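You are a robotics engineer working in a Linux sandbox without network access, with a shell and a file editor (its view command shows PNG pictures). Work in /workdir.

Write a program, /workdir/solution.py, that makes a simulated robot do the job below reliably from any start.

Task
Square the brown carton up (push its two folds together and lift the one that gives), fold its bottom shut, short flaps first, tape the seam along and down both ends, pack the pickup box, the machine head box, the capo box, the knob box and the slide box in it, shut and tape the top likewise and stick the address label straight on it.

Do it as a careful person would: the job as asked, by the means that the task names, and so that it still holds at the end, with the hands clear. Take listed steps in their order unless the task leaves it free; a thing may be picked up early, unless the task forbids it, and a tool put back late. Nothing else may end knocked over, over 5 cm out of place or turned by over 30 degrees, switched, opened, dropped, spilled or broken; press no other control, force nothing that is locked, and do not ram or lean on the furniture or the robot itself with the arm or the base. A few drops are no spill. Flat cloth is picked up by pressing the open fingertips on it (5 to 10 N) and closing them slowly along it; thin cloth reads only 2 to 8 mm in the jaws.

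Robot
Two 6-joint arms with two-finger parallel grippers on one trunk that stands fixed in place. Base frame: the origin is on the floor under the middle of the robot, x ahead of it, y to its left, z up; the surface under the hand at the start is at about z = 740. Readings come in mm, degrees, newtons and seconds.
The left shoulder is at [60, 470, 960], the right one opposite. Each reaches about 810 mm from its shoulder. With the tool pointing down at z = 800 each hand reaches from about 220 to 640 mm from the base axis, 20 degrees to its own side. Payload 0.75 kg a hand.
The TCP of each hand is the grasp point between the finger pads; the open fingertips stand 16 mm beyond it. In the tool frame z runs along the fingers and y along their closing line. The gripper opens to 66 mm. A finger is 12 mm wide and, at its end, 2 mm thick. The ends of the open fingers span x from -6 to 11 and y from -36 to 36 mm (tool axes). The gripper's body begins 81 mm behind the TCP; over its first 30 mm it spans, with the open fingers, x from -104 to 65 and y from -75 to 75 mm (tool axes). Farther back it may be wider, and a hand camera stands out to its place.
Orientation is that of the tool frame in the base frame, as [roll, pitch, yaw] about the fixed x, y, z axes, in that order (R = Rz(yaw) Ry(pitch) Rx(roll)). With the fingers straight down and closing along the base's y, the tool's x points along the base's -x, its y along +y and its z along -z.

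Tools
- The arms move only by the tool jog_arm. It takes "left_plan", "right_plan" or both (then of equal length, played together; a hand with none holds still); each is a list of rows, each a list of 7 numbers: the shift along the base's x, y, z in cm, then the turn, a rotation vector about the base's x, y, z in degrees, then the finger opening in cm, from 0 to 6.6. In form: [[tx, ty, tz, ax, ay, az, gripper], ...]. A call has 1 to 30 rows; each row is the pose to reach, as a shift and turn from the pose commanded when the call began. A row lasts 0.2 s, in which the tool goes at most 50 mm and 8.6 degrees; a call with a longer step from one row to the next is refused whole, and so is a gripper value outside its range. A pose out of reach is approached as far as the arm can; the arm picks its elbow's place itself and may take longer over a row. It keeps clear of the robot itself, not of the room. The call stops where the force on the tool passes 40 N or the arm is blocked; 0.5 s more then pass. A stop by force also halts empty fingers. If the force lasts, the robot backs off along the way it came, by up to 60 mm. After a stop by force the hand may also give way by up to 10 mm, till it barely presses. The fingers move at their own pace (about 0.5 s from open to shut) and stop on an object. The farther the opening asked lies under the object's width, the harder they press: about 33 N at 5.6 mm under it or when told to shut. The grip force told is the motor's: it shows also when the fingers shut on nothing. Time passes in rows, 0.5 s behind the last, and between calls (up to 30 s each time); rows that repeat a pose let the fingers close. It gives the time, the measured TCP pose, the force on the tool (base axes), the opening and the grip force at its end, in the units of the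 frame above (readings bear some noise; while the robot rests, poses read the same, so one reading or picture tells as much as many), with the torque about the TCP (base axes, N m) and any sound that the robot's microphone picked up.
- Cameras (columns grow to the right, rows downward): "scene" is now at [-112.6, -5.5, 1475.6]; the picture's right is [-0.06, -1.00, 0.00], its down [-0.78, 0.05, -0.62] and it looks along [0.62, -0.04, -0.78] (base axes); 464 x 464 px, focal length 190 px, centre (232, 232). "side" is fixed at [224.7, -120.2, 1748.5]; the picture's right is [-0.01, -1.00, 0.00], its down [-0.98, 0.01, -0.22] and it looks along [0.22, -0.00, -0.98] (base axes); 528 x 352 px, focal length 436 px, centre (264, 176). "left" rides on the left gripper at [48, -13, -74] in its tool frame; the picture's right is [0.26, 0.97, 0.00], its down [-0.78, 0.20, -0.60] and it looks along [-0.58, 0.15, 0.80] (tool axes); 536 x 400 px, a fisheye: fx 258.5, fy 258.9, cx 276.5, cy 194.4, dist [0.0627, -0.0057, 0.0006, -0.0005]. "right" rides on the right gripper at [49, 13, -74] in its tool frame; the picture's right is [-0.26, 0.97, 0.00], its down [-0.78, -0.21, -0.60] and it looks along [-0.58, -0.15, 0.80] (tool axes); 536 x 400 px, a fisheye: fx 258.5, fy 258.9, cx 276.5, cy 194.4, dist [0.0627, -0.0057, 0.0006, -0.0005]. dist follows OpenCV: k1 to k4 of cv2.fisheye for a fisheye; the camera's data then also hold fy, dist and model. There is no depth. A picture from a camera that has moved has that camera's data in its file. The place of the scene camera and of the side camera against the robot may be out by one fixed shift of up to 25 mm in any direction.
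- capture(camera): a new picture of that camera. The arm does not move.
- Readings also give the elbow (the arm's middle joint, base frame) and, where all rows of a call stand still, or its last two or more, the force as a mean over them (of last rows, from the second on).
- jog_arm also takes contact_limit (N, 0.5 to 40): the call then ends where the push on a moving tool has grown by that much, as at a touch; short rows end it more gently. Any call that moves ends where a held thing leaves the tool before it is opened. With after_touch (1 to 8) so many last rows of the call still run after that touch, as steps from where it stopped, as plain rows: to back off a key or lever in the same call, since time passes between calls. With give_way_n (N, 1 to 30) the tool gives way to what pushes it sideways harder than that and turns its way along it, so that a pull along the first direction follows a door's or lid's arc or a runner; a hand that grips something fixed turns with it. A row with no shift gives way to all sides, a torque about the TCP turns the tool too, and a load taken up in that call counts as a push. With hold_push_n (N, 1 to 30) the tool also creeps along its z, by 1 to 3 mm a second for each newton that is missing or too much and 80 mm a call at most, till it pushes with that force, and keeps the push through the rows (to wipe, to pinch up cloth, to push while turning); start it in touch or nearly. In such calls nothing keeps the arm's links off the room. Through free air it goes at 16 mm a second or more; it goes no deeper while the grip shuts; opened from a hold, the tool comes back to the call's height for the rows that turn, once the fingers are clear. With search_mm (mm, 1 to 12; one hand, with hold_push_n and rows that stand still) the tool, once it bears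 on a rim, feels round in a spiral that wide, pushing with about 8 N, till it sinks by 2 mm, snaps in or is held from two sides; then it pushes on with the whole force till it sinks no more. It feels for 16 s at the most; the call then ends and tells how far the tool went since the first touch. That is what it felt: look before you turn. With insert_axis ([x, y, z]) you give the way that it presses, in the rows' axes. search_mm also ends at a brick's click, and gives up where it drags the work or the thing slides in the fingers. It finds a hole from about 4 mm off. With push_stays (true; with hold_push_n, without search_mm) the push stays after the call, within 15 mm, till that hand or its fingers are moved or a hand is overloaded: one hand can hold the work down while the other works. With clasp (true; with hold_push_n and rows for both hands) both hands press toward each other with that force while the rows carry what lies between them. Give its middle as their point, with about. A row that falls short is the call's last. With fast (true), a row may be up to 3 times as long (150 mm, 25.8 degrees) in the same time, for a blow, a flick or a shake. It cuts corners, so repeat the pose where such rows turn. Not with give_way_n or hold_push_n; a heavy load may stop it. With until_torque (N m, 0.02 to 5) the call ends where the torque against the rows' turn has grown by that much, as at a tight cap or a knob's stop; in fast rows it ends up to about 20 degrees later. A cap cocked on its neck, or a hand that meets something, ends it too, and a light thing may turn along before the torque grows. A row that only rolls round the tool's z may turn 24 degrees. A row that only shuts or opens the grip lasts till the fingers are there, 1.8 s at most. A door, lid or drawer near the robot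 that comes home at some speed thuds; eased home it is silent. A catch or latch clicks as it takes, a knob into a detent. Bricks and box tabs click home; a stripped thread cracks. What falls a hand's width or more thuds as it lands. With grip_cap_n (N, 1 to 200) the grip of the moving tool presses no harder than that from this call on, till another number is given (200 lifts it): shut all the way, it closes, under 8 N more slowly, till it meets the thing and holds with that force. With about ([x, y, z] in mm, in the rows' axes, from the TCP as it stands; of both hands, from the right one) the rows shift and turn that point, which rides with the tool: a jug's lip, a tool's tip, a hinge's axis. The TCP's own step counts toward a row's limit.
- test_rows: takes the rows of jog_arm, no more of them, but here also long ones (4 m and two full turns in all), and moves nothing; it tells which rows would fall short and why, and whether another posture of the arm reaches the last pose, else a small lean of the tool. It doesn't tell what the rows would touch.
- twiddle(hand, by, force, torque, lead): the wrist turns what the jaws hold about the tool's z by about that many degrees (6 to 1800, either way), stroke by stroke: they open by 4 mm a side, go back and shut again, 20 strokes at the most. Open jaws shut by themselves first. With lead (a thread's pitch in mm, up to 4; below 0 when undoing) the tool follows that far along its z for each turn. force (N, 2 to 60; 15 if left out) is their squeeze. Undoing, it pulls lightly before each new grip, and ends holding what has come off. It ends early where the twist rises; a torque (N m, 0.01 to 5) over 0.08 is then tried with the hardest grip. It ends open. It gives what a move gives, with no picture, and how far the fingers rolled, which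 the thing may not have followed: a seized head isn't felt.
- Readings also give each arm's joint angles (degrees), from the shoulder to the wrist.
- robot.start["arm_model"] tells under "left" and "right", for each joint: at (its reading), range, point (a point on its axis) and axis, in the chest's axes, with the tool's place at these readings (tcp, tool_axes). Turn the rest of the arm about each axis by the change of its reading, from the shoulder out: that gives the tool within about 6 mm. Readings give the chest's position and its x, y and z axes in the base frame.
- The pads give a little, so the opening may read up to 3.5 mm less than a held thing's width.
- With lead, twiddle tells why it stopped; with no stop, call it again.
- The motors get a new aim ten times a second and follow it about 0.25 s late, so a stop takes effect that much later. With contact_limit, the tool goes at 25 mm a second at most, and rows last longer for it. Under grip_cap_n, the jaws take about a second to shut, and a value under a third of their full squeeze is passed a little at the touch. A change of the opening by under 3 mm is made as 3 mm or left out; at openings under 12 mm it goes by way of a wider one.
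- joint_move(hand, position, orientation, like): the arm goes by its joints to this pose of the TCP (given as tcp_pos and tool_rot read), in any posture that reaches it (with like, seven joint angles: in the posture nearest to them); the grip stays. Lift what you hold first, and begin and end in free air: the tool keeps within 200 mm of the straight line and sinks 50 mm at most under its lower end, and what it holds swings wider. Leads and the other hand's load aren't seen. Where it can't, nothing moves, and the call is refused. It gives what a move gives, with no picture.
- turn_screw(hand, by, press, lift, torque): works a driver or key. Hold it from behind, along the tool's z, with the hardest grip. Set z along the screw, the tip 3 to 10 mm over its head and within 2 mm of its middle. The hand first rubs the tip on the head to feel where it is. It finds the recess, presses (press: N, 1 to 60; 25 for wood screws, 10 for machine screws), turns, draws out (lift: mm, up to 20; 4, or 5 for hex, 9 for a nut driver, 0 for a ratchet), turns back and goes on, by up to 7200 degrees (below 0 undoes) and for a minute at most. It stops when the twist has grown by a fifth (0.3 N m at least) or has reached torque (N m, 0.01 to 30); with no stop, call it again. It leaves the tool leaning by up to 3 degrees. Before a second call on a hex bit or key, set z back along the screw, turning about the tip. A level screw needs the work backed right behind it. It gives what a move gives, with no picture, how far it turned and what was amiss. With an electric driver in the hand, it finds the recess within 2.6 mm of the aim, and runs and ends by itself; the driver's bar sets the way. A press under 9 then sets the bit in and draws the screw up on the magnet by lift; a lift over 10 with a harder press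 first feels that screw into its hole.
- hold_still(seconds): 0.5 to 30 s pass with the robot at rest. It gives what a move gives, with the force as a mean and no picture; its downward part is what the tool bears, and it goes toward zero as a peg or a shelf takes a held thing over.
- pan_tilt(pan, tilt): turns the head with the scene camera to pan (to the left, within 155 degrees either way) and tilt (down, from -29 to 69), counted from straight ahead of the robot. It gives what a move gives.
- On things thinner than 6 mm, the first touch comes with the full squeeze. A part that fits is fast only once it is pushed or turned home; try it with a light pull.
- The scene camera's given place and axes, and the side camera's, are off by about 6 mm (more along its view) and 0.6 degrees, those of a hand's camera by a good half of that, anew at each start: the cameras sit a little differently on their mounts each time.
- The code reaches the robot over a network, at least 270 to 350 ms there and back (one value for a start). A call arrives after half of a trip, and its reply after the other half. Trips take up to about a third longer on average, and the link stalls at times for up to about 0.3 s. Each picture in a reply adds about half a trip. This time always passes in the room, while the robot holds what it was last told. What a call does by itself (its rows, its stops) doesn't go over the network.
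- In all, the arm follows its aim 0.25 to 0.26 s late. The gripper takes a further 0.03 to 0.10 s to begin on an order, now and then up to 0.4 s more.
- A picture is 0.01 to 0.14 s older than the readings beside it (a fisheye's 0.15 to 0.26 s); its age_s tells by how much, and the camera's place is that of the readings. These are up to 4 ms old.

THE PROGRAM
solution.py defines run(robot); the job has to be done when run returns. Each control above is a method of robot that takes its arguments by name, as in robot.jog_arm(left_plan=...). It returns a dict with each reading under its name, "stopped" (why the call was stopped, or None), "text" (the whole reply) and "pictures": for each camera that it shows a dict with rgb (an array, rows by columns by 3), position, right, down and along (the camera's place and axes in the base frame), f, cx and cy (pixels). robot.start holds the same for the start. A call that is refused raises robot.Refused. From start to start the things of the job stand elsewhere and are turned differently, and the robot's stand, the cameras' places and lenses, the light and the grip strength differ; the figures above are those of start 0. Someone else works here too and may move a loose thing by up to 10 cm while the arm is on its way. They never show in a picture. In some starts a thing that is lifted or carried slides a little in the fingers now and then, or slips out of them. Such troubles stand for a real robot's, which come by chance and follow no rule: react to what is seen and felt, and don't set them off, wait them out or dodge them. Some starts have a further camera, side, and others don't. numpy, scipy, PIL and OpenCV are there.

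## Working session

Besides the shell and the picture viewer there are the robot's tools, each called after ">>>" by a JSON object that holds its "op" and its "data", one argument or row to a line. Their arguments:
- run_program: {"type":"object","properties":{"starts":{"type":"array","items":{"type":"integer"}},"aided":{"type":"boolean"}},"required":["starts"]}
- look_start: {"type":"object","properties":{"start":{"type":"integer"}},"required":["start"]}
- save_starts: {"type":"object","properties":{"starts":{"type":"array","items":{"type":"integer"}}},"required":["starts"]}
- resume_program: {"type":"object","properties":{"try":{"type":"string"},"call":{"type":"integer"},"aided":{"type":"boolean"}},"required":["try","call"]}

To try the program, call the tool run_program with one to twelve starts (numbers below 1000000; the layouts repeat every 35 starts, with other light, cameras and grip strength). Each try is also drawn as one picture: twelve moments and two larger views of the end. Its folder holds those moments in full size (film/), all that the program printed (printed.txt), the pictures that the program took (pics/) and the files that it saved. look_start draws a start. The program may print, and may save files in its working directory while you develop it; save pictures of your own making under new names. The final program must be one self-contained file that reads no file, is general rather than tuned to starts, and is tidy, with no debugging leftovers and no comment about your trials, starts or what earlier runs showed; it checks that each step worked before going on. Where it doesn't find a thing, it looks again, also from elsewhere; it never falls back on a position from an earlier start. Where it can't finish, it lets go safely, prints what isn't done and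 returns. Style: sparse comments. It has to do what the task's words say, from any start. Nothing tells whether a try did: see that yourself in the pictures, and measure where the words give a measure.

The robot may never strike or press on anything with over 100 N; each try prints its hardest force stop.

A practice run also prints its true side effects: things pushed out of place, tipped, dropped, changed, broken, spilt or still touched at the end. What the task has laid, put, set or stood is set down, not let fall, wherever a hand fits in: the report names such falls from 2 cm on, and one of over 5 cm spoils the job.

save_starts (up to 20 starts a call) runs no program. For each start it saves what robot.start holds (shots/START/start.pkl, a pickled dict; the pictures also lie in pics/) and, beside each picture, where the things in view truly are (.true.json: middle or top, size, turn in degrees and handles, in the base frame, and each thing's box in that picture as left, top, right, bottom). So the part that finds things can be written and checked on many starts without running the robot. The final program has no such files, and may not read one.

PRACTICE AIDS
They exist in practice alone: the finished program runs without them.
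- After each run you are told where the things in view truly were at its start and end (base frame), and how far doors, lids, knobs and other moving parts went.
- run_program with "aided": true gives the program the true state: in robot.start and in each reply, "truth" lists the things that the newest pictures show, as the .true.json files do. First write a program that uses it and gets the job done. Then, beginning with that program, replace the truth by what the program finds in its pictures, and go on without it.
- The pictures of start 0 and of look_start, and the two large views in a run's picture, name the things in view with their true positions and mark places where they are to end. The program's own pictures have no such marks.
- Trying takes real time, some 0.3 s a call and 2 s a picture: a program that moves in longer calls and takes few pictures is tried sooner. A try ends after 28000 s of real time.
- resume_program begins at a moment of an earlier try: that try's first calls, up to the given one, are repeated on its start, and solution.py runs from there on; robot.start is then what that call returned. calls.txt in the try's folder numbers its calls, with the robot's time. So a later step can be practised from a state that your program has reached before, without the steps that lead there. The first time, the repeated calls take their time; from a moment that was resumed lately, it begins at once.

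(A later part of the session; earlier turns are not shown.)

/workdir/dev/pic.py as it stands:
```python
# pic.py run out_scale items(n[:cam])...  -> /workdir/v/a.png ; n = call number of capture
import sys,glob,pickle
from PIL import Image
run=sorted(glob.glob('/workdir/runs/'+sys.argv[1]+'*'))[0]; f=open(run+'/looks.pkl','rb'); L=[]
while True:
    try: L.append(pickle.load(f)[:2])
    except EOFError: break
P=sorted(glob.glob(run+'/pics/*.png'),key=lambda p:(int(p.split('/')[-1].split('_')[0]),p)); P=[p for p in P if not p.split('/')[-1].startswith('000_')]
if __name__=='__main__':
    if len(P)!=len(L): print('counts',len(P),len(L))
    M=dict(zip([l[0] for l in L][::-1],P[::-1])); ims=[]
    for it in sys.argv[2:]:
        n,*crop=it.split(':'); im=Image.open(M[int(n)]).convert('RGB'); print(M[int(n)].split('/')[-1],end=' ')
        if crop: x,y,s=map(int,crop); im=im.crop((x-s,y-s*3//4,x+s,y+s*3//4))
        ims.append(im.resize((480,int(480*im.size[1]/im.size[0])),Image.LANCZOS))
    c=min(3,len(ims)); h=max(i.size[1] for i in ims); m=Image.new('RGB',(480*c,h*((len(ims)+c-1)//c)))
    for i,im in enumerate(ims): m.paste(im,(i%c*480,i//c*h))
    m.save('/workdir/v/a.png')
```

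```bash
cd /workdir; python3 dev/pic.py 089_start7 352 353 354 355 361 362; cat dev/things.py
```

```text
378_scene.png 379_side.png 380_left.png 381_right.png 387_side.png 388_left.png 

# ---------------------------------------------------------------- the things

LONG, WIDE, HIGH, FLAP, CARD = 122.0, 82.0, 101.0, 81.0, 3.3
INNER = V(120, 80)
BOXES = {"pickup box": V(88, 52, 38), "machine head box": V(96, 52, 32), "capo box": V(78, 42, 26),
         "knob box": V(56, 40, 28), "slide box": V(72, 32, 32)}
LABEL, FEEDER = V(114, 76, 0), V(118, 120, 75)
ROLL, ROLLER, HANDLE = V(34.5, 8, 0), V(141, -50, 0), V(-52, -18.4, 0)
# Where both hands can work on the standing carton, and the heights of its rim when it is bottom up and upright.
WORK, BOTTOM_UP, UPRIGHT = place(378, -182, TABLE, -52), HIGH + FLAP, HIGH + CARD / 2
INWARD = (EX, -EX, EY, -EY)


def cuboid(size):
    ring = np.array([(1, 1, 1), (1, -1, 1), (-1, -1, 1), (-1, 1, 1)])
    return np.array([np.roll(ring, k, 1) * side for k in range(3) for side in (1, -1)]) * np.divide(size, 2)


def drum(centre, radius, height):
    stave = cuboid((2 * radius, 0.4 * radius, height))[:4]
    return np.vstack([place(*centre, yaw) @ stave for yaw in np.arange(8) * 22.5])


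def edge_points(faces, count=6):
    """Points round each face, and the directions of the edges that they lie on."""
    along = (np.roll(faces, -1, 1) - faces)[:, :, None] / count + np.zeros((count, 1))
    return (faces[:, :, None] + along * (np.arange(count)[:, None] + 0.5)).reshape(-1, 3), along.reshape(-1, 3)


class Carton:
    """Lying, its frame is on the table under the lowest wall and its open end is toward -y.
    Standing, its frame is in the middle of the upper rim. The flaps are those of the open end."""

    def __init__(self, frame, standing=False, skew=90.0, flaps=(0, 0, 0, 0), floored=False):
        self.frame, self.standing, self.skew, self.floored = frame, standing, skew, floored
        self.flaps = np.array(flaps, float)

    def but(self, **state):
        return Carton(**{**vars(self), **state})

    @property
    def rim(self):
        if self.standing:
            return self.frame
        return self.frame @ Pose((INNER[1] * cosd(self.skew), -HIGH / 2, CARD + INNER[1] * sind(self.skew)), Rx(90))

    def faces(self):
        """Walls and flaps as rectangles, in the base frame."""
        across = INNER[1] * V(cosd(self.skew), sind(self.skew), 0)
        corner = lambda i, j: EX * INNER[0] * i + across * j
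        hinges = [(corner(-1, 1), corner(-1, -1)), (corner(1, -1), corner(1, 1)),
                  (corner(-1, -1), corner(1, -1)), (corner(1, 1), corner(-1, 1))]
        faces = []
        for k, (a, b) in enumerate(hinges):
            inward, drop = np.cross(EZ, unit(b - a)), EZ * (4 if k < 2 else 0)
            a, b = a - inward * CARD / 2, b - inward * CARD / 2
            faces.append([a - drop, b - drop, b + drop - EZ * HIGH, a + drop - EZ * HIGH])
            for base, up, angle in ((-drop, EZ, self.flaps[k]), (drop - EZ * HIGH, -EZ, 90 * self.floored)):
                out = FLAP * (up * cosd(angle) + inward * sind(angle))
                c, d = a + base + unit(b - a) * 3, b + base - unit(b - a) * 3
                faces.append([c, d, d + out, c + out])
        return self.rim @ np.array(faces)

    def skin(self):
        faces = self.faces()
        normal = np.cross(faces[:, 1] - faces[:, 0], faces[:, 2] - faces[:, 1])[:, None]
        normal *= CARD / 2 / np.linalg.norm(normal, axis=2, keepdims=True)
        return np.vstack([faces + normal, faces - normal])

    def sweep(self, way, skip=0):
        """Points all over the carton as it goes along with a way's poses."""
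        points = way[0].inv() @ edge_points(self.faces())[0]
        return np.vstack([pose @ points for pose in dense(way, 40, 15)[skip:]])

    def block(self):
        points = self.frame.inv() @ self.faces().reshape(-1, 3)
        low, high = points.min(0), points.max(0)
        return self.frame @ Pose((low + high) / 2), high - low + 4


def on_flap(k, angle, radius, along=0.0, off=5.0):
    """A point over the outer face of a flap, in the rim's frame."""
    inward = INWARD[k]
    hinge = -inward * LONG - EZ * 4 + EY * along if k < 2 else -inward * WIDE + EX * along
    return hinge + radius * (EZ * cosd(angle) + inward * sind(angle)) + off * (EZ * sind(angle) - inward * cosd(angle))


def gun_at(x, z, tilt):
    """The tape gun with its roller at a place over the seam, in the rim's frame."""
    R = np.stack([-EZ, EX, -EY], 1) @ Rz(-tilt)
    return Pose(V(x, 0, z) - R @ ROLLER, R)
```

View /workdir/v/a.png

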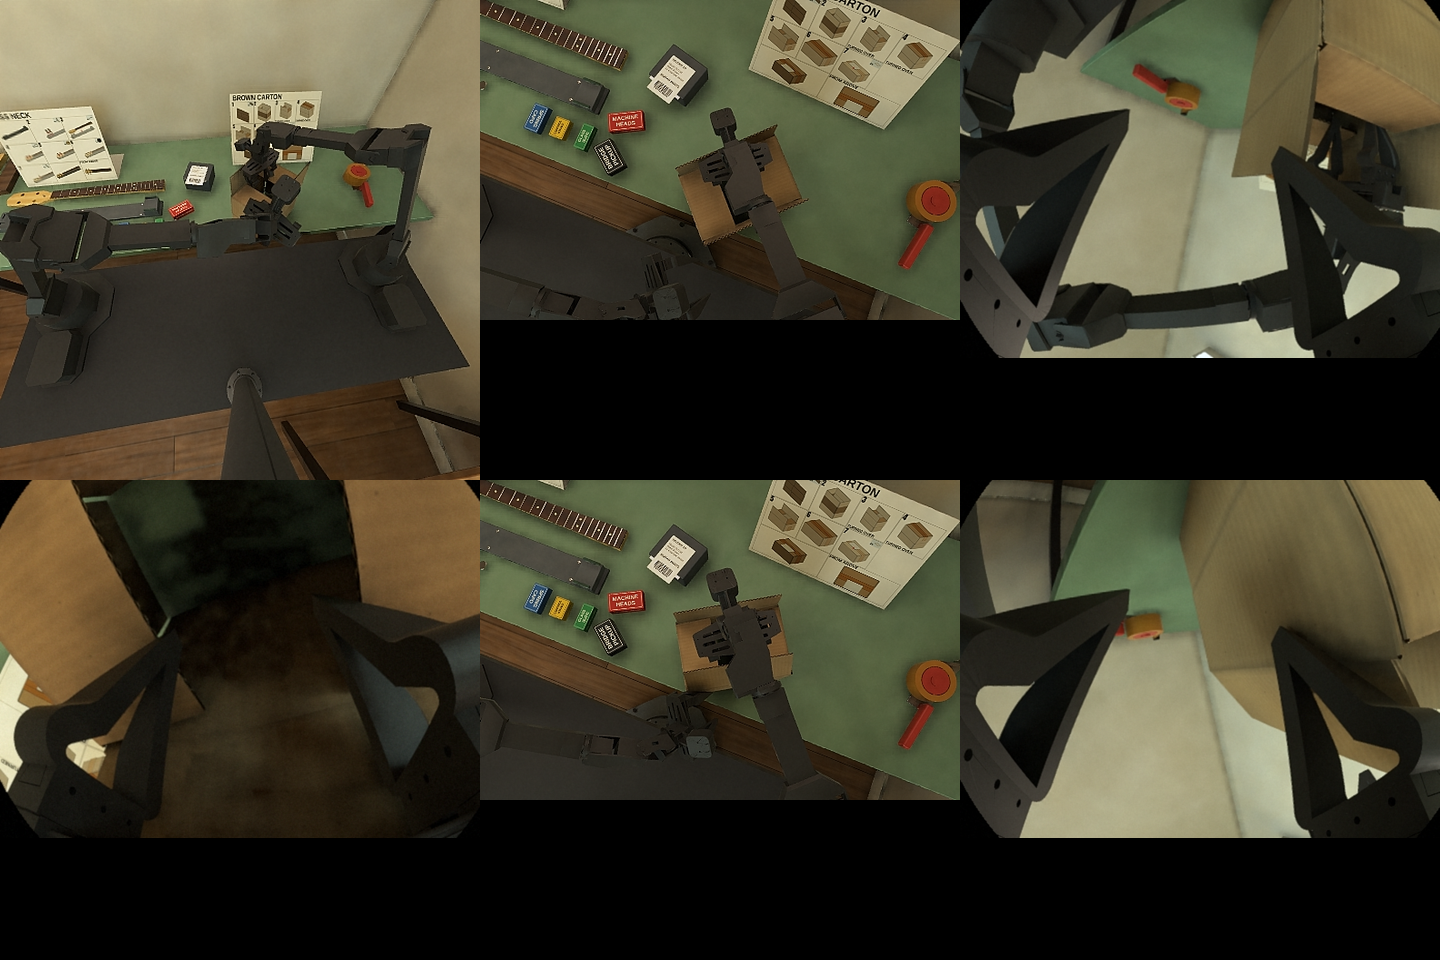

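```bash
cd /workdir; cat runs/089_start11/log.txt | sed -n '/===== *9/,$p' | grep -vE "begin aim|alt |see (pickup|machine|slide)" | cut -c1-230 | sed -E 's/ (btf|ltf|ftf|rtf|rbf|fbf|bbf|lbf)=[-0-9.]+//g; s/  +/ /g' | sed -n '1,200p' | grep -n "" | sed -n '18,62p'
```

```text
18:gripped pickup box #661 r e[ 2.7 -0.9 -2.7] F[ 0.9 -2. 4.4] w52 | C[437, -127, 792] yaw-52 tilt90 lw=87.6 
19:begin set_down right 0.6 [0] 1 [ 45.2 14.5 89.5 -15. 75.6 -82.4]
20: see carton #672 119/24 [ 372.6 -173.4 842.6] -52 S skew 88(None) flaps [ 1. 2. -20. -14.]([0.0, -0.0, -21.1, -13.3]) err[-1.6 6.4] -0.3
21:over #673 r e[-1.4 -0.6 -0.1] F[-0.8 1.5 0.8] w52 | C[437, -127, 792] yaw-52 tilt90 
22:down #674 r e[-0.6 -0.9 -0.1] F[-0.1 2. 0. ] w52 | C[437, -127, 792] yaw-52 tilt90 
23: see knob box #680 28/5 [361.9 279.1 754. ] 0 err[3.9 2.1 0. ] 1.4 [56. 40. 28.]
24: see capo box #680 28/1 [408.8 334. 753. ] 121 err[3.8 2. 0. ] 0.4 [78. 42. 26.]
25:relocate machine head box left [448.2 239.5 756. ] [330. 40. 756.] 90.0
26:begin pick left 2.1 [0] 1 [28.5 26.9 91.5 5.2 63.5 57.6]
27:gripped machine head box #691 l e[-1.1 0.8 -0.6] F[-1.2 -0.7 4.9] w52 | C[437, -127, 792] yaw-52 tilt90 lw=87.6 
28:begin set_down left 16.9 [0] 1 [ 55.6 37.7 75.3 5.2 68.8 149.2]
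29:over #702 l e[ 0.9 -0.7 -1. ] F[-3.5 -0.7 -1.6] w52 | C[437, -127, 792] yaw-52 tilt90 lw=87.6 
30:down #703 l e[ 0.6 -0.1 1.4] F[1. 0.2 4.6] w52 | C[437, -127, 792] yaw-52 tilt90 lw=87.6 
31: see knob box #709 33/0 [360.6 277.6 754. ] 0 err[2.6 0.6 0. ] 1.1 [56. 40. 28.]
32: see capo box #709 34/0 [408.3 333.2 753. ] 121 err[3.3 1.2 0. ] 0.0 [78. 42. 26.]
33:begin pick right 12.5 [0] 1 [ 64.8 57.7 35.1 -4.8 85.4 -27. ]
34:gripped machine head box #724 r e[ 0.3 -1.1 -2.5] F[ 2.7 -5. 3.3] w52 | C[437, -127, 792] yaw-52 tilt90 lw=87.6 
35:begin set_down right 2.1 [0] 1 [ 50.8 15.6 87.3 -4.8 75.4 100.9]
36: see carton #736 108/9 [ 372.5 -174.2 842.6] -52 S skew 88(87.6) flaps [ -0. -6. -14. -14.]([0.0, -0.0, -21.1, -13.3]) err[-1.6 5.6] -0.3
37:over #739 r e[ 0.5 -0.4 1. ] F[-1.6 5.1 -3.5] w52 | C[437, -127, 792] yaw-52 tilt90 lw=87.6 
38:down #740 r e[-0.5 -1.6 1.6] F[0.2 0.3 3.4] w52 | C[437, -127, 792] yaw-52 tilt90 lw=87.6 
39: see knob box #746 24/0 [361.1 279.3 754. ] 1 err[3.1 2.3 0. ] 1.6 [56. 40. 28.]
40: see capo box #746 24/0 [408.4 334.2 753. ] 122 err[3.4 2.2 0. ] 1.0 [78. 42. 26.]
41:relocate capo box left [408.4 334.2 753. ] [345. 40. 753.] 150.0
42:begin pick left 5.1 [0] 1 [ 19.1 15.4 111.9 5.2 54.6 144.6]
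43: see capo box #753 90/0 [407.5 333.6 753. ] 120 err[2.5 1.6 0. ] -0.6 [78. 42. 26.]
44: see capo box #758 95/0 [407.9 333.9 753. ] 121 err[2.9 1.9 0. ] -0.4 [78. 42. 26.]
45:TEXT 759 stops so far: 1, the hardest at 52 N
46:TEXT 759 stopped in row 5 (left hand): the force on the tool passed its limit at 52 N (the readings are from after the stop); the commanded pose is now the measured one
47:STOP stopped in row 5 (left hand): the force on the tool passed its limit at 52 N (the readings are from after the stop); the commanded pose is now the measured one []
48:MISHAP stopped in row 5 (left hand): the force on the tool passed its limit at 52 N (the readings are from after the stop); the commanded pose is now the measured one
49: see knob box #764 82/0 [360.5 278.3 754. ] -1 err[2.5 1.3 0. ] 0.2 [56. 40. 28.]
50: see capo box #764 89/0 [407.6 333.9 753. ] 121 err[2.6 1.9 0. ] -0.2 [78. 42. 26.]
51:relocate capo box left [407.6 333.9 753. ] [345. 40. 753.] 150.0
52:begin pick left 3.2 [0] 1 [ 19.1 15.3 112. 5.2 54.6 143.5]
53:RESYNC left True [ 2.8 -2.1 10. ]
54: see capo box #769 90/0 [407.7 334.1 753. ] 121 err[2.7 2.1 0. ] -0.3 [78. 42. 26.]
55: see capo box #773 95/0 [407.9 334.2 753. ] 121 err[2.9 2.2 0. ] -0.5 [78. 42. 26.]
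56:STOP stopped in row 5 (left hand): the force on the tool passed its limit at 59 N (the readings are from after the stop); the commanded pose is now the measured one []
57:MISHAP stopped in row 5 (left hand): the force on the tool passed its limit at 59 N (the readings are from after the stop); the commanded pose is now the measured one
58: see knob box #779 81/0 [360.6 278. 754. ] -1 err[2.6 1. 0. ] 0.3 [56. 40. 28.]
59: see capo box #779 92/0 [407.6 333.6 753. ] 120 err[2.6 1.6 0. ] -0.6 [78. 42. 26.]
60:relocate capo box left [407.6 333.6 753. ] [345. 40. 753.] 150.0
61:begin pick left 3.5 [0] 1 [ 19.2 15.3 112. 5.2 54.6 143.2]
62:RESYNC left True [ 3. -0.5 11.9]
```

```bash
cd /workdir; cat runs/089_start5/log.txt | sed -n '/===== *9/,/===== *10/p' | grep -vE "begin aim|alt |see (pickup|machine|slide)" | cut -c1-230 | sed -E 's/ (btf|ltf|ftf|rtf|rbf|fbf|bbf|lbf)=[-0-9.]+//g; s/  +/ /g' | grep -n "" | awk '/capo/{f=1} f' | grep -v "see knob" | head -90 | tail -62
```

```text
35: see capo box #812 30/0 [374.5 340. 753. ] -1 err[-5.5 3. 0. ] -0.7 [78. 42. 26.]
36:relocate capo box left [374.5 340. 753. ] [315. 25. 753.] 90.0
37:begin pick left 2.3 [0] 1 [ 22.7 10.6 119.8 0.2 48.6 22.8]
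38: see capo box #821 93/0 [375.7 339.9 753. ] -0 err[-4.3 2.9 0. ] -0.0 [78. 42. 26.]
39: see capo box #826 96/0 [375.8 340. 753. ] 0 err[-4.2 3. 0. ] 0.1 [78. 42. 26.]
40:gripped capo box #828 l e[-0.6 -0.5 0.1] F[-1.5 -0.9 4.8] w41 | C[445, -130, 792] yaw-53 tilt90 
41:begin set_down left 18.2 [0] 1 [ 60.2 40. 72.9 0.2 66.2 151. ]
42: see capo box #836 52/3 [312.6 25.9 818.9] 90 err[-4.4 2.9 -2.1] 0.3 [3.2 2. ]
43:over #840 l e[ 0.9 -1.5 1.3] F[ 6.8 -0.6 -1.5] w41 | C[445, -130, 792] yaw-53 tilt90 lw=87.6 
44:down #841 l e[-1.1 -1.8 0.1] F[ 1.2 -0.1 4. ] w41 | C[445, -130, 792] yaw-53 tilt90 lw=87.6 
46: see capo box #847 81/0 [313.6 23.5 753. ] 89 err[-4.4 2.5 0. ] 0.1 [78. 42. 26.]
47:begin pick right 9.1 [0] 1 [ 63.3 52.3 46.7 -0.2 80.7 -26.1]
48: see capo box #860 82/0 [313.4 23.3 753. ] 89 err[-4.6 2.3 0. ] 0.2 [78. 42. 26.]
49: see capo box #867 72/0 [313.7 23.7 753. ] 89 err[-4.3 2.7 0. ] 0.1 [78. 42. 26.]
50:gripped capo box #869 r e[-0.6 1.2 0.7] F[ 2.2 -6.4 3.7] w41 | C[445, -130, 792] yaw-53 tilt90 lw=87.6 
51:begin set_down right 2.1 [0] 1 [ 48.3 16.8 85.2 -0.2 77.7 100.1]
52: see capo box #875 40/6 [ 338.4 -126.9 954.7] -53 err[-2.6 2.1 -0.3] 0.5 [5. 3.2]
53: see carton #879 104/28 [ 375.1 -175.6 842.6] -52 S skew 87(87.6) flaps [ 6. -6. -15. -12.]([-0.0, 0.0, -21.4, -12.7]) err[-6.2 6.5] 0.9
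54:over #882 r e[-0.8 0. -0.2] F[ 1.3 -5.6 0.1] w41 | C[445, -130, 792] yaw-53 tilt90 lw=87.6 
55:down #883 r e[-0.3 0.7 1.1] F[1.2 0.6 5.5] w41 | C[444, -130, 792] yaw-53 tilt90 lw=87.6 
57:relocate knob box left [509.6 189.5 754. ] [315. 25. 754.] 90.0
58:begin pick left 3.9 [0] 1 [ 32.1 42.2 65.3 0.2 71.6 152.6]
61:gripped knob box #907 l e[-1. -1.3 -0.8] F[ 2.8 2.5 11.2] w39 | C[445, -130, 792] yaw-53 tilt90 lw=87.6 
62:begin set_down left 15.8 [0] 1 [ 60.2 39.9 72.8 0.2 66.5 151. ]
64:over #918 l e[0.9 0.3 1. ] F[ 3.5 -0.6 -2.4] w39 | C[445, -130, 792] yaw-53 tilt90 lw=87.6 
65:down #919 l e[0.2 1.1 1.6] F[-0.7 0.2 3.9] w39 | C[445, -130, 792] yaw-53 tilt90 lw=87.6 
67:begin pick right 13.1 [0] 1 [ 62.9 51.1 48.7 -0.2 80. -26.8]
70:gripped knob box #943 r e[ 1.7 -1. -3. ] F[ 2.4 -3.1 4.2] w39 | C[445, -130, 792] yaw-53 tilt90 lw=87.6 
71:begin set_down right 2.1 [0] 1 [48.2 16.8 85.2 -0.2 77.7 99.8]
72:TEXT 945 stopped in row 7 (right hand): the arm was blocked; the commanded pose is now the measured one
73:STOP stopped in row 7 (right hand): the arm was blocked; the commanded pose is now the measured one []
74:TRAVEL MISS right stopped in row 7 (right hand): the arm was blocked; the commanded pose is now the measured one [ 62.2 44.1 50.7 -0.1 79.1 -22.4] [48.2 16.8 85.2 -0.2 77.7 99.8]
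75:RESYNC right True [-2.1 3.8 12.8]
77: see carton #957 109/30 [ 374.6 -175.4 842.6] -52 S skew 87(87.6) flaps [ 7. -6. -11. -13.]([-0.0, 0.0, -21.4, -12.7]) err[-6.7 6.7] 0.7
78:over #961 r e[ 1.3 -0.5 0.5] F[0.3 0.9 1.2] w39 | C[445, -130, 792] yaw-53 tilt90 lw=87.6 
79:down #962 r e[-0.9 0.4 3. ] F[ 0.1 -0.1 9.8] w39 | C[444, -130, 792] yaw-53 tilt90 lw=87.6 
80:relocate slide box left [330.4 190. 756. ] [315. 25. 756.] 90.0
81:begin pick left 2.3 [0] 1 [ 46.1 17.4 107.9 0.2 53.8 134.6]
82:gripped slide box #984 l e[-2.4 -0.5 -2.4] F[-1.9 0.2 3.1] w31 | C[445, -130, 792] yaw-53 tilt90 lw=87.6 
83:begin set_down left 16.2 [0] 1 [ 60.2 39.5 72.5 0.2 67. 151. ]
84:over #994 l e[-0.1 -0.8 1.2] F[ 4.4 -0.5 -1.8] w31 | C[445, -130, 792] yaw-53 tilt90 lw=87.6 
85:down #995 l e[ 0.3 -1.6 3.2] F[-0.6 -0. 7.3] w31 | C[445, -130, 792] yaw-53 tilt90 lw=87.6 
86:begin pick right 8.3 [0] 1 [ 63.3 52.3 45.5 -0.2 81.9 -26.3]
87:gripped slide box #1017 r e[-0.9 -0.7 -0.7] F[ 4.8 -9.7 4.2] w31 | C[445, -130, 792] yaw-53 tilt90 lw=87.6 
88:begin set_down right 1.1 [0] 1 [ 37.7 15.4 87.3 -0.2 77. -90.5]
89:TEXT 1019 stopped in row 7 (right hand): the arm was blocked (hand on the other arm); the commanded pose is now the measured one
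90:STOP stopped in row 7 (right hand): the arm was blocked (hand on the other arm); the commanded pose is now the measured one []
91:TRAVEL MISS right stopped in row 7 (right hand): the arm was blocked (hand on the other arm); the commanded pose is now the measured one [ 66.7 47.3 46.1 -1.7 75. -16.6] [ 37.7 15.4 87.3 -0.2 77. -90.5]
92:STOP stopped in row 5 (right hand): the arm was blocked; the commanded pose is now the measured one []
93:TRAVEL MISS right stopped in row 5 (right hand): the arm was blocked; the commanded pose is now the measured one [ 66.3 46.4 48.3 -1.6 74.6 -17. ] [ 37.7 15.4 87.3 -0.2 77. -90.5]
94:STOP stopped in row 5 (right hand): the arm was blocked (hand on the other arm); the commanded pose is now the measured one []
95:TRAVEL MISS right stopped in row 5 (right hand): the arm was blocked (hand on the other arm); the commanded pose is now the measured one [ 66.4 45.5 47.7 -1.7 75.6 -16.9] [ 37.7 15.4 87.3 -0.2 77. -90.5]
96:CARRY the right arm doesn't get where it is sent 31.0
97:begin set_down right 1.2 [0] 1 [ 37.7 15.4 87.3 -0.2 77. -90.5]
98:STOP stopped in row 4 (right hand): the arm was blocked (hand on the other arm); the commanded pose is now the measured one []
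99:TRAVEL MISS right stopped in row 4 (right hand): the arm was blocked (hand on the other arm); the commanded pose is now the measured one [ 66.1 48.9 36.4 -2. 87.5 -17.2] [ 37.7 15.4 87.3 -0.2 77. -90.5]
100:STOP stopped in row 5 (right hand): the arm was blocked (hand on the other arm); the commanded pose is now the measured one []
101:TRAVEL MISS right stopped in row 5 (right hand): the arm was blocked (hand on the other arm); the commanded pose is now the measured one [ 66.1 48.9 34.6 -2.1 89.4 -17.5] [ 37.7 15.4 87.3 -0.2 77. -90.5]
102:STOP stopped in row 5 (right hand): the arm was blocked (hand on the other arm); the commanded pose is now the measured one []
103:TRAVEL MISS right stopped in row 5 (right hand): the arm was blocked (hand on the other arm); the commanded pose is now the measured one [ 66.1 48.3 35.3 -2.1 89.7 -17.7] [ 37.7 15.4 87.3 -0.2 77. -90.5]
104:CARRY the right arm doesn't get where it is sent 31.0
105:begin set_down right 1.2 [0] 1 [ 37.7 15.4 87.3 -0.2 77. -90.5]
```

```bash
cd /workdir; cat runs/089_start5/printed.txt | head -20; grep -nE "=====|MISH|CARRY|STOP" runs/089_start5/log.txt | cut -c1-170 | head -40; sed -n '1,400p' dev/core.py | grep -n "def \|^class " | head -80
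```

```text
trying again: the capo box doesn't go down
trying again: the capo box has slipped out
trying again: stopped in row 6 (right hand): the force on the tool passed its limit at 40 N (the readings are from after the stop); the commanded pose is now the measured one
trying again: the right arm doesn't get where it is sent
trying again: the right arm doesn't get where it is sent
1:===== 0 find the things t 0.0 call 0
8:===== 1 make room t 134.6 call 52
59:STOP stopped in row 8 (right hand): the held thing left the tool; the commanded pose is now the measured one []
65:CARRY the capo box doesn't go down 0.0
66:MISHAP the capo box has slipped out
165:===== 2 square the carton up t 560.9 call 299
195:STOP stopped in row 5 (right hand): the held thing left the tool; the commanded pose is now the measured one []
207:===== 3 stand it bottom up t 695.4 call 373
232:===== 4 fold the bottom shut t 762.9 call 403
261:STOP stopped in row 6 (right hand): the force on the tool passed its limit at 40 N (the readings are from after the stop); the commanded pose is now the measured one 
262:MISHAP stopped in row 6 (right hand): the force on the tool passed its limit at 40 N (the readings are from after the stop); the commanded pose is now the measured on
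313:===== 5 tape the bottom t 985.4 call 500
371:===== 6 turn it on its side t 1166.2 call 589
403:===== 7 stand it upright t 1206.3 call 609
429:===== 8 spread the flaps t 1246.5 call 626
468:===== 9 pack the boxes t 1336.2 call 670
581:STOP stopped in row 7 (right hand): the arm was blocked; the commanded pose is now the measured one []
609:STOP stopped in row 7 (right hand): the arm was blocked (hand on the other arm); the commanded pose is now the measured one []
611:STOP stopped in row 5 (right hand): the arm was blocked; the commanded pose is now the measured one []
613:STOP stopped in row 5 (right hand): the arm was blocked (hand on the other arm); the commanded pose is now the measured one []
615:CARRY the right arm doesn't get where it is sent 31.0
617:STOP stopped in row 4 (right hand): the arm was blocked (hand on the other arm); the commanded pose is now the measured one []
619:STOP stopped in row 5 (right hand): the arm was blocked (hand on the other arm); the commanded pose is now the measured one []
621:STOP stopped in row 5 (right hand): the arm was blocked (hand on the other arm); the commanded pose is now the measured one []
623:CARRY the right arm doesn't get where it is sent 31.0
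625:STOP stopped in row 6 (right hand): the arm was blocked (hand on the other arm); the commanded pose is now the measured one []
635:===== 10 fold the top shut t 1935.6 call 1045
663:===== 11 tape the top t 2024.9 call 1085
723:===== 12 stick the label on t 2212.3 call 1177
13:class Trouble(Exception):
17:class Mishap(Trouble):
21:class Awkward(Mishap):
27:def V(*a):
35:def unit(v):
40:def sind(a):
44:def cosd(a):
48:def wrap(a, period=360.0):
52:def heading(v):
56:def Rx(a):
61:def Ry(a):
66:def Rz(a):
71:def turn(v):
75:def turn_of(R):
79:def axes(z, x=None, y=None):
85:class Pose:
86:    def __init__(self, p=(0, 0, 0), R=np.eye(3)):
89:    def __matmul__(self, other):
94:    def __add__(self, shift):
97:    def __sub__(self, shift):
101:    def yaw(self):
104:    def inv(self):
107:    def toward(self, other, t):
110:    def gap(self, other):
113:    def turned(self, by, about):
118:def place(x, y, z, yaw):
122:def pointing(head, lean, roll=0.0):
127:def tip(point, R):
132:def finger(point, R, side, opening=66.0):
137:def resting(point, R, opening):
154:def clearance(a, b):
158:def dense(poses, step=25.0, swing=6.0):
166:def dots(points):
171:def gauge(blocks):
175:    def gaps(balls):
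181:class Room(dict):
184:    def __init__(self):
189:    def gauge(self, ignore=()):
194:class Arm:
195:    def __init__(self, name, start):
208:    def read(self, reply):
216:    def bear(self, load=0.0, cargo=np.zeros((0, 4))):
221:    def now(self):
225:    def aim(self):
228:    def true(self, q):
231:    def chain(self, q):
242:    def fk(self, q):
245:    def balls(self, q):
253:    def elbow_room(self, balls):
258:    def postures(self, pose):
278:    def ik(self, pose, near):
281:    def lead(self, q, way):
291:    def follow(self, poses, start=None):
303:class Rig:
304:    def __init__(self, robot):
312:    def other(self, arm):
315:    def take(self, reply):
322:    def resync(self, arm):
327:    def by_joints(self, arm, q):
341:    def play(self, tracks, **options):
375:    def move(self, ways, step=25.0, swing=6.0, **options):
398:    def rate(self, arm, poses, ignore=(), beside=None, lenient=False):
```

```bash
cd /workdir; python3 dev/pic.py 089_start11 751 752 753 757 758 762
```

```text
777_scene.png 778_side.png 779_left.png 783_side.png 784_left.png 788_side.png 
```

View /workdir/v/a.png

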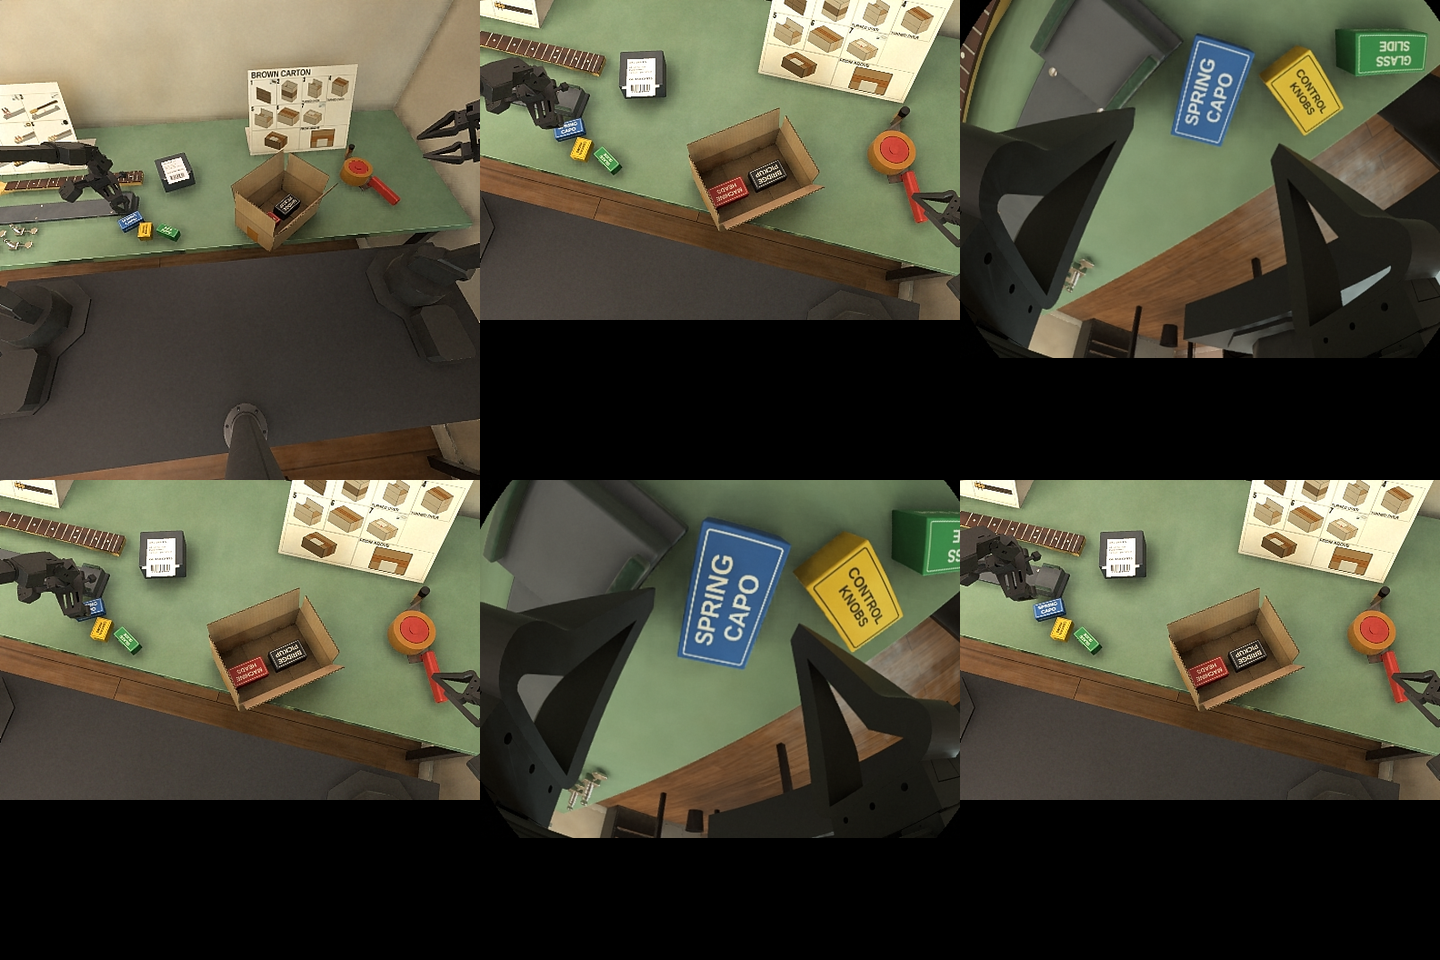

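```bash
cd /workdir; sed -n 140,534p dev/core.py
```

```text
    ahead, low = unit(R[:, 2] * V(1, 1, 0)), corners[:, 2].min()
    return Pose(point - EZ * low - ahead * (corners[corners[:, 2] < low + 12] @ ahead).max(), R)


# ---------------------------------------------------------------- arms

UPPER, FORE, HAND, CRANK = 305.85, 300.0, 199.8, 11.23
Q_LOW, Q_HIGH = V(-173, -102, 26, -172, -102, -171), V(173, 71, 175, 172, 123, 171)
SAG = V(0, 0.567, 0.245, 2.19, 1.02, 3.0)
STICTION = V(0.19, 0.45, 0.32, 0.15, 0.26, 0.3)
HAND_BALLS = np.array([[0, 0, -160, 42], [0, 0, -120, 42], [0, 50, -96, 34], [0, -50, -96, 34], [-83, 0, -125, 34],
                       [-45, 0, -110, 26], [52, 0, -76, 22], [0, 0, -55, 34], [0, 0, -22, 18], [2, 0, 6, 10]], float)


def clearance(a, b):
    return (np.linalg.norm(a[:, None, :3] - b[None, :, :3], axis=2) - a[:, None, 3] - b[None, :, 3]).min()


def dense(poses, step=25.0, swing=6.0):
    out = poses[:1]
    for a, b in zip(poses, poses[1:]):
        count = max(1, int(np.ceil(max(np.divide(a.gap(b), (step, swing))))))
        out += [a.toward(b, (i + 1) / count) for i in range(count)]
    return out


def dots(points):
    """Points as balls without size."""
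    return np.column_stack([points, np.zeros(len(points))])


def gauge(blocks):
    """For blocks given as (pose, size): a function that tells how far each of some balls is from the nearest."""
    p, R, half = (np.array(a) for a in zip(*((pose.p, pose.R, np.divide(size, 2)) for pose, size in blocks)))

    def gaps(balls):
        d = np.abs((balls[None, :, :3] - p[:, None]) @ R) - half[:, None]
        return (np.linalg.norm(np.maximum(d, 0), axis=2) + np.minimum(d.max(2), 0)).min(0) - balls[:, 3]
    return gaps


class Room(dict):
    """What the arms must keep off: named blocks, and points that fill all else that stands on the table."""

    def __init__(self):
        super().__init__(table=(Pose((500, 0, TABLE - 100)), (1400, 3000, 200)),
                         stand=(Pose((-130, 0, 730)), (600, 1400, 200)), mast=(Pose((-130, 0, 1200)), (120, 120, 800)))
        self.clutter = cKDTree(np.zeros((1, 3)))

    def gauge(self, ignore=()):
        gaps = gauge([block for name, block in self.items() if not name.startswith(ignore)])
        return lambda balls: np.minimum(gaps(balls), self.clutter.query(balls[:, :3], distance_upper_bound=100)[0] - balls[:, 3])


class Arm:
    def __init__(self, name, start):
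        self.name = name
        self.side = 1.0 if name == "left" else -1.0
        self.shoulder = V(60, 470 * self.side, 960)
        self.offset, self.shift = np.zeros(6), np.zeros(3)
        self.way, self.trim = np.zeros(6), np.zeros(6)
        self.astray = False
        self.bear()
        self.read(start)
        self.grip = 0.0 if start[name + '_grip_force'] > 5 else min(self.width, 66.0)
        self.q = self.q_now
        self.sent = self.fk(self.q + self.lead(self.q, self.way))

    def read(self, reply):
        self.q_now = np.array(reply[self.name + "_joint angles"], float)[[0, 1, 3, 4, 5, 6]]
        self.raw = Pose(reply[self.name + "_tcp_pos"],
                        Rotation.from_euler("xyz", reply[self.name + "_tool_rot"], degrees=True).as_matrix())
        self.force = np.array(reply[self.name + "_contact_force"], float)
        self.moment = np.array(reply[self.name + "_moment"], float)
        self.width = reply[self.name + "_gripper_width"]

    def bear(self, load=0.0, cargo=np.zeros((0, 4))):
        """What the hand carries: its mass in kg, and its shape as balls in the tool's frame."""
        self.load, self.cargo = load, cargo

    @property
    def now(self):
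        return self.true(self.q_now) @ self.fk(self.q_now).inv() @ self.raw

    @property
    def aim(self):
        return self.true(self.q)

    def true(self, q):
        return self.fk(q + self.offset) + self.shift

    def chain(self, q):
        s = -self.side
        A = Rz(s * q[0])
        elbow = self.shoulder + A @ Ry(q[1] + CRANK) @ EZ * UPPER
        B = A @ Ry(q[1] + q[2] - 90)
        wrist = elbow + B[:, 0] * FORE
        C = B @ Rx(s * q[3])
        D = C @ Ry(q[4]) @ Rx(s * q[5])
        spin = np.array([s * EZ, A[:, 1], A[:, 1], s * B[:, 0], C[:, 1], s * D[:, 0]])
        return Pose(wrist + D[:, 0] * HAND, D @ Ry(90)), elbow, wrist, spin

    def fk(self, q):
        return self.chain(q)[0]

    def balls(self, q):
        """The arm as balls: rows of x, y, z, radius."""
        tool, elbow, wrist, _ = self.chain(q + self.offset)
        t, hand = np.arange(1, 7)[:, None] / 6, np.vstack([HAND_BALLS, self.cargo])
        points = np.vstack([self.shoulder + (elbow - self.shoulder) * t, elbow + (wrist - elbow) * t,
                            tool @ hand[:, :3]])
        return np.column_stack([points + self.shift, np.r_[[48] * 6, [40] * 6, hand[:, 3]]])

    def elbow_room(self, balls):
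        """How far the hand keeps off the arm's own foot and upper arm."""
        out = np.linalg.norm(balls[10:, :2] - self.shoulder[:2], axis=1) + np.maximum(balls[10:, 2] - 1020, 0) / 2
        return min((out - balls[10:, 3]).min() - 108, clearance(balls[12:], balls[:4]) + 20)

    def postures(self, pose):
        raw = pose - self.shift
        s = -self.side
        d = raw.p - raw.R[:, 2] * HAND - self.shoulder
        r, D = np.hypot(d[0], d[1]), np.linalg.norm(d)
        if D > UPPER + FORE - 1 or r < 60:
            return []
        a = np.degrees(np.arctan2(r, d[2]) - np.arccos((UPPER ** 2 + D * D - FORE ** 2) / (2 * UPPER * D)))
        f = np.degrees(np.arctan2(UPPER * cosd(a) - d[2], r - UPPER * sind(a)))
        M = (Rz(heading(d)) @ Ry(f)).T @ raw.R @ Ry(-90)
        found = []
        for k in (1, -1):
            q = V(s * heading(d), a - CRANK, f + 90 - a + CRANK,
                  s * np.degrees(np.arctan2(k * M[1, 0], -k * M[2, 0])),
                  k * np.degrees(np.arccos(np.clip(M[0, 0], -1, 1))),
                  s * np.degrees(np.arctan2(k * M[0, 1], k * M[0, 2]))) - self.offset
            if np.all(q >= Q_LOW) and np.all(q <= Q_HIGH):
                found.append(q)
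        return found

    def ik(self, pose, near):
        return min(self.postures(pose), key=lambda q: np.abs(q - near).max(), default=None)

    def lead(self, q, way):
        """What to add to the joint angles so that the soft, sticky joints come to rest at q."""
        tool, elbow, wrist, spin = self.chain(q)
        pivots = np.array([self.shoulder, self.shoulder, elbow, wrist, wrist, wrist])
        lever = lambda p: np.cross(spin, p - pivots)[:, 2] / 1000
        moment = (1 + self.load) * lever(tool.p) + 3.65 * lever(wrist) - 0.038 * np.cross(spin, tool.R[:, 0])[:, 2]
        moment[1] += 1.56 * lever(elbow)[1]
        sag = -moment * SAG
        return self.trim - sag + way * (STICTION + 0.56 * np.abs(sag))

    def follow(self, poses, start=None):
        """Joint angles along poses, or None where the arm can't follow them in one posture."""
        q, path = self.q if start is None else start, []
        for pose in poses:
            nxt = self.ik(pose, q)
            if nxt is None or np.abs(nxt - q).max() > 45:
                return None
            path.append(nxt)
            q = nxt
        return path


class Rig:
    def __init__(self, robot):
        self.robot = robot
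        self.left, self.right = Arm("left", robot.start), Arm("right", robot.start)
        self.arms = (self.left, self.right)
        self.reply = robot.start
        self.room, self.sounds = Room(), []
        self.dice = np.random.default_rng(0)

    def other(self, arm):
        return self.right if arm is self.left else self.left

    def take(self, reply):
        self.reply = reply
        self.sounds += [line for line in reply["text"].split("\n") if "heard" in line]
        for arm in self.arms:
            arm.read(reply)
        return reply

    def resync(self, arm):
        """After a stop, what the motors are told is known only roughly."""
        arm.q, arm.astray = arm.q_now, True
        arm.sent = arm.fk(arm.q + arm.lead(arm.q, arm.way))

    def by_joints(self, arm, q):
        """A short move in joint space, which also makes the command known again after a stop."""
        arm.trim, way = np.zeros(6), np.clip(arm.way + (q - arm.q) / 0.15, -1, 1)
        pose = arm.fk(q + arm.lead(q, way))
        try:
            self.take(self.robot.joint_move(
                hand=arm.name, position=pose.p.tolist(), like=np.insert(q, 2, 0).tolist(),
                orientation=Rotation.from_matrix(pose.R).as_euler("xyz", degrees=True).tolist()))
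        except self.robot.Refused:
            log('JOINT MOVE refused')
            return False
        arm.q, arm.way, arm.sent, arm.astray = q, way, pose, False
        return True

    def play(self, tracks, **options):
        """Run joint tracks {arm: [(q, grip)]} of one length. Tells why they stopped, if they did."""
        last, steps = {arm: (arm.q, arm.way, arm.sent, arm.grip) for arm in tracks}, []
        for goals in zip(*tracks.values()):
            step = {}
            for arm, (q, grip) in zip(tracks, goals):
                way = np.clip(last[arm][1] + (q - last[arm][0]) / 0.15, -1, 1)
                step[arm] = (q, way, arm.fk(q + arm.lead(q, way)), grip)
            parts = int(max(max(np.divide(last[arm][2].gap(step[arm][2]), (48, 8.3))) for arm in tracks)) + 1
            steps += [{arm: (q, way, last[arm][2].toward(pose, (i + 1) / parts), grip)
                       for arm, (q, way, pose, grip) in step.items()} for i in range(parts)]
            last = step
        for first in range(0, len(steps), 30):
            batch = steps[first:first + 30]
            plans = {arm.name + "_plan": [[*((pose.p - arm.sent.p) / 10).tolist(),
                                           *turn_of(pose.R @ arm.sent.R.T).tolist(), float(grip) / 10]
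                                          for _, _, pose, grip in (step[arm] for step in batch)] for arm in tracks}
            reply = self.take(self.robot.jog_arm(**plans, **options))
            stop = reply["stopped"]
            for arm in tracks:
                arm.q, arm.way, arm.sent, arm.grip = batch[-1][arm]
                if arm.name + " hand out of reach" in reply["text"]:
                    stop = stop or "out of reach"
            if stop:
                for arm in self.arms if "force" in stop or "blocked" in stop else tracks:
                    self.resync(arm)
                log('STOP', stop, [l for l in reply['text'].split('\n') if 'reach' in l])
                row = re.search(r"row (\d+).*left the tool", stop)
                if row and not any(arm.load for arm in tracks):
                    rest = steps[first + int(row.group(1)):] or steps[-1:]
                    return self.play({arm: [(step[arm][0], step[arm][3]) for step in rest] for arm in tracks}, **options)
                return stop
        return None

    def move(self, ways, step=25.0, swing=6.0, **options):
        """Straight moves through way points: {arm: [pose or (pose, grip)]}, the lists of one length."""
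        ways = {arm: way if isinstance(way, list) else [way] for arm, way in ways.items()}
        at = {arm: (arm.aim, arm.grip) for arm in ways}
        poses, grips = {arm: [] for arm in ways}, {arm: [] for arm in ways}
        for k in range(len(next(iter(ways.values())))):
            goal = {arm: way[k] if isinstance(way[k], tuple) else (way[k], at[arm][1]) for arm, way in ways.items()}
            count = max(1, *(int(np.ceil(max(np.divide(at[arm][0].gap(goal[arm][0]), (step, swing))) - 1e-6))
                             for arm in ways))
            for arm in ways:
                poses[arm] += [at[arm][0].toward(goal[arm][0], (i + 1) / count) for i in range(count)]
                grips[arm] += [goal[arm][1]] * count
            at = goal
        tracks = {}
        for arm in ways:
            path = arm.follow(poses[arm])
            if path is None:
                raise Mishap(f"the {arm.name} arm can't reach {np.round(poses[arm][-1].p)}")
            tracks[arm] = list(zip(path, grips[arm]))
        stop = self.play(tracks, **options)
        if stop:
            raise Mishap(stop)

    def rate(self, arm, poses, ignore=(), beside=None, lenient=False):
        """The best way for an arm along poses: (cost, joint path). The cost is infinite where there is none."""
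        poses, gap, best = dense(poses), self.room.gauge(ignore), (np.inf, None)
        for first in arm.postures(poses[0]):
            path = arm.follow(poses, first)
            if path is None:
                continue
            Q = np.array(path)
            shapes = [arm.balls(q) for q in path[::2] + path[-1:]]
            balls = np.vstack(shapes)
            free = min(gap(balls).min(), np.inf if beside is None else clearance(balls, beside) + 10,
                       *map(arm.elbow_room, shapes))
            slack = min((Q - Q_LOW).min(), (Q_HIGH - Q).min())
            jerk = np.abs(np.diff(Q, axis=0)).max(initial=0)
            if free > (-12 if lenient else -4) and slack > (1.5 if lenient else 4) and jerk < (32 if lenient else 25):
                cost = (max(0, 20 - free, 26 - 3 * free) + max(0, 15 - slack, 51 - 10 * slack) + max(0, jerk - 10)
                        + max(0, 20 - np.abs(Q[:, 4]).min()) / 2 + np.abs(first - arm.q).max() / 60)
                best = min(best, (cost, path), key=lambda b: b[0])
        return best

    def route(self, arm, goal, ignore=()):
        """Joint way points to a posture, clear of the room and the other arm."""
        gap, beside = self.room.gauge(ignore), self.other(arm).balls(self.other(arm).q)

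        def free(q):
            balls = arm.balls(q)
            return min(gap(balls).min(), clearance(balls, beside), arm.elbow_room(balls))

        def legs(a, b):
            # The rolls can't be steered while the wrist is nearly straight.
            if a[4] * b[4] > 0 and (abs(a[3] - b[3]) < 6 or min(abs(a[4]), abs(b[4])) > 18):
                return [[b]]
            bent = lambda q, like: np.r_[q[:4], np.copysign(max(q[4] * np.sign(like[4]), 22), like[4]), q[5]]
            return [[bent(a, like), bent(b, like), b] for like in (a, b)]

        ends = [(q, free(q)) for q in (arm.q, goal)]

        def passable(a, b):
            for t in np.linspace(0, 1, int(np.abs((b - a) * V(1, 1, 1, 0.5, 0.5, 0.3)).max() / 2.5) + 2)[1:]:
                q = a + (b - a) * t
                need = min(20, *(room - 3 + np.abs(q - end).max() / 2 for end, room in ends))
                if np.any(q < np.minimum(Q_LOW, arm.q)) or np.any(q > np.maximum(Q_HIGH, arm.q)) or free(q) < need:
                    return False
            return True

        def through(stops):
            way = [arm.q]
            for stop in stops:
                leg = next((leg for leg in legs(way[-1], stop) if all(map(passable, way[-1:] + leg, leg))), None)
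                if leg is None:
                    return None
                way += leg
            return way[1:]

        raised = lambda q, by: q - V(0, by, 0, 0, 0, 0)
        tries = [[goal]] + [[raised(arm.q, a), raised(goal, b), goal]
                            for a, b in ((12, 12), (0, 25), (25, 0), (25, 25), (40, 40))]
        for k in range(300):
            if k >= len(tries):
                jolt = lambda: self.dice.normal(0, 1, 6) * V(20, 15, 20, 25, 30, 30)
                tries.append([raised(arm.q, 25) + jolt(), raised(goal, 25) + jolt(), goal])
            way = through(tries[k])
            if way:
                return way
        raise Mishap(f"the {arm.name} arm finds no free way")

    def pass_through(self, arm, way, grip, **options):
        """Go by joint way points. Tells why the arm stopped, if it did."""
        track, at, arm.trim = [], arm.q, np.zeros(6)
        for q in way:
            if q[4] * at[4] < 0:
                stop, track = track and self.play({arm: track}, **options), []
                if stop:
                    return stop
                if self.by_joints(arm, q):
                    at = q
            probe = [arm.fk(at + (q - at) * t) for t in np.linspace(0, 1, 13)]
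            steps = np.array([a.gap(b) for a, b in zip(probe, probe[1:])]).max(0) * 12
            count = int(np.ceil(max(steps[0] / 32, steps[1] / 6.5, np.abs(q - at).max() / 9) - 1e-3))
            track += [(at + (q - at) * (i + 1) / count, grip) for i in range(count)]
            at = q
        return self.play({arm: track or [(at, grip)]}, **options) if track or grip != arm.grip else None

    def travel(self, arm, goal, grip=None, ignore=(), **options):
        grip = arm.grip if grip is None else grip
        for _ in range(3):
            stop = self.pass_through(arm, self.route(arm, goal, ignore), grip, **options)
            if np.abs(arm.q_now - goal).max() < 12 and not stop:
                if arm.astray or arm.now.gap(arm.aim)[0] > 10:
                    log('RESYNC', arm.name, arm.astray, arm.now.p - arm.aim.p)
                    self.by_joints(arm, goal)
                return
            log('TRAVEL MISS', arm.name, stop, arm.q_now, goal)
            if np.abs(arm.q_now - arm.q).max() > 12:
                self.resync(arm)
        raise Mishap(f"the {arm.name} arm doesn't get where it is sent")

    def choose(self, arm, plans, ignore=(), beside=None, lenient=False):
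        """The best of some plans, each a list of legs of poses: (cost, plan, joint path)."""
        best = (np.inf, None, None)
        for k, plan in enumerate(plans):
            cost, path = self.rate(arm, sum(plan, []), ignore, beside, lenient)
            if cost + 0.1 * k < best[0]:
                best = (cost + 0.1 * k, plan, path)
            if best[0] < 2.5 + 0.1 * k:
                break
        return best

    def begin(self, arm, plans, grip=None, ignore=(), beside=None, **options):
        """Go to the start of the best of some plans, and give that plan."""
        other = self.other(arm)
        beside = other.balls(other.q) if beside is None else beside
        cost, plan, path = self.choose(arm, plans, ignore, beside, lenient=True)
        log('begin', __import__('sys')._getframe(1).f_code.co_name, arm.name, round(cost, 1), plan and [i for i, p in enumerate(plans) if p is plan], len(plans), path and path[0])
        if plan is None:
            log('WHY', explain(self, arm, plans, ignore, beside))
            raise Awkward(f"the {arm.name} arm can't work at {np.round(plans[0][-1][-1].p)}")
        self.travel(arm, path[0], grip, **options)
        return plan

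    def settle(self, *arms, within=1.5, tries=3):
        """Take out what is left between the aim and the reading. For free air only."""
        for _ in range(tries):
            off = [arm for arm in arms if arm.now.gap(arm.aim)[0] > within or arm.now.gap(arm.aim)[1] > 1.0]
            if not off:
                return
            for arm in off:
                miss = arm.q - arm.q_now
                miss[np.abs(miss) < 0.07] = 0
                arm.trim = np.clip(arm.trim + 0.8 * miss, -4, 4)
                arm.way = np.where(miss == 0, arm.way, np.sign(miss))
            self.play({arm: [(arm.q, arm.grip)] for arm in off})

    def fingers(self, arm, grip, **options):
        arm.grip = grip
        self.take(self.robot.jog_arm(**{arm.name + "_plan": [[0, 0, 0, 0, 0, 0, grip / 10]]}, **options))
        return arm.width
```

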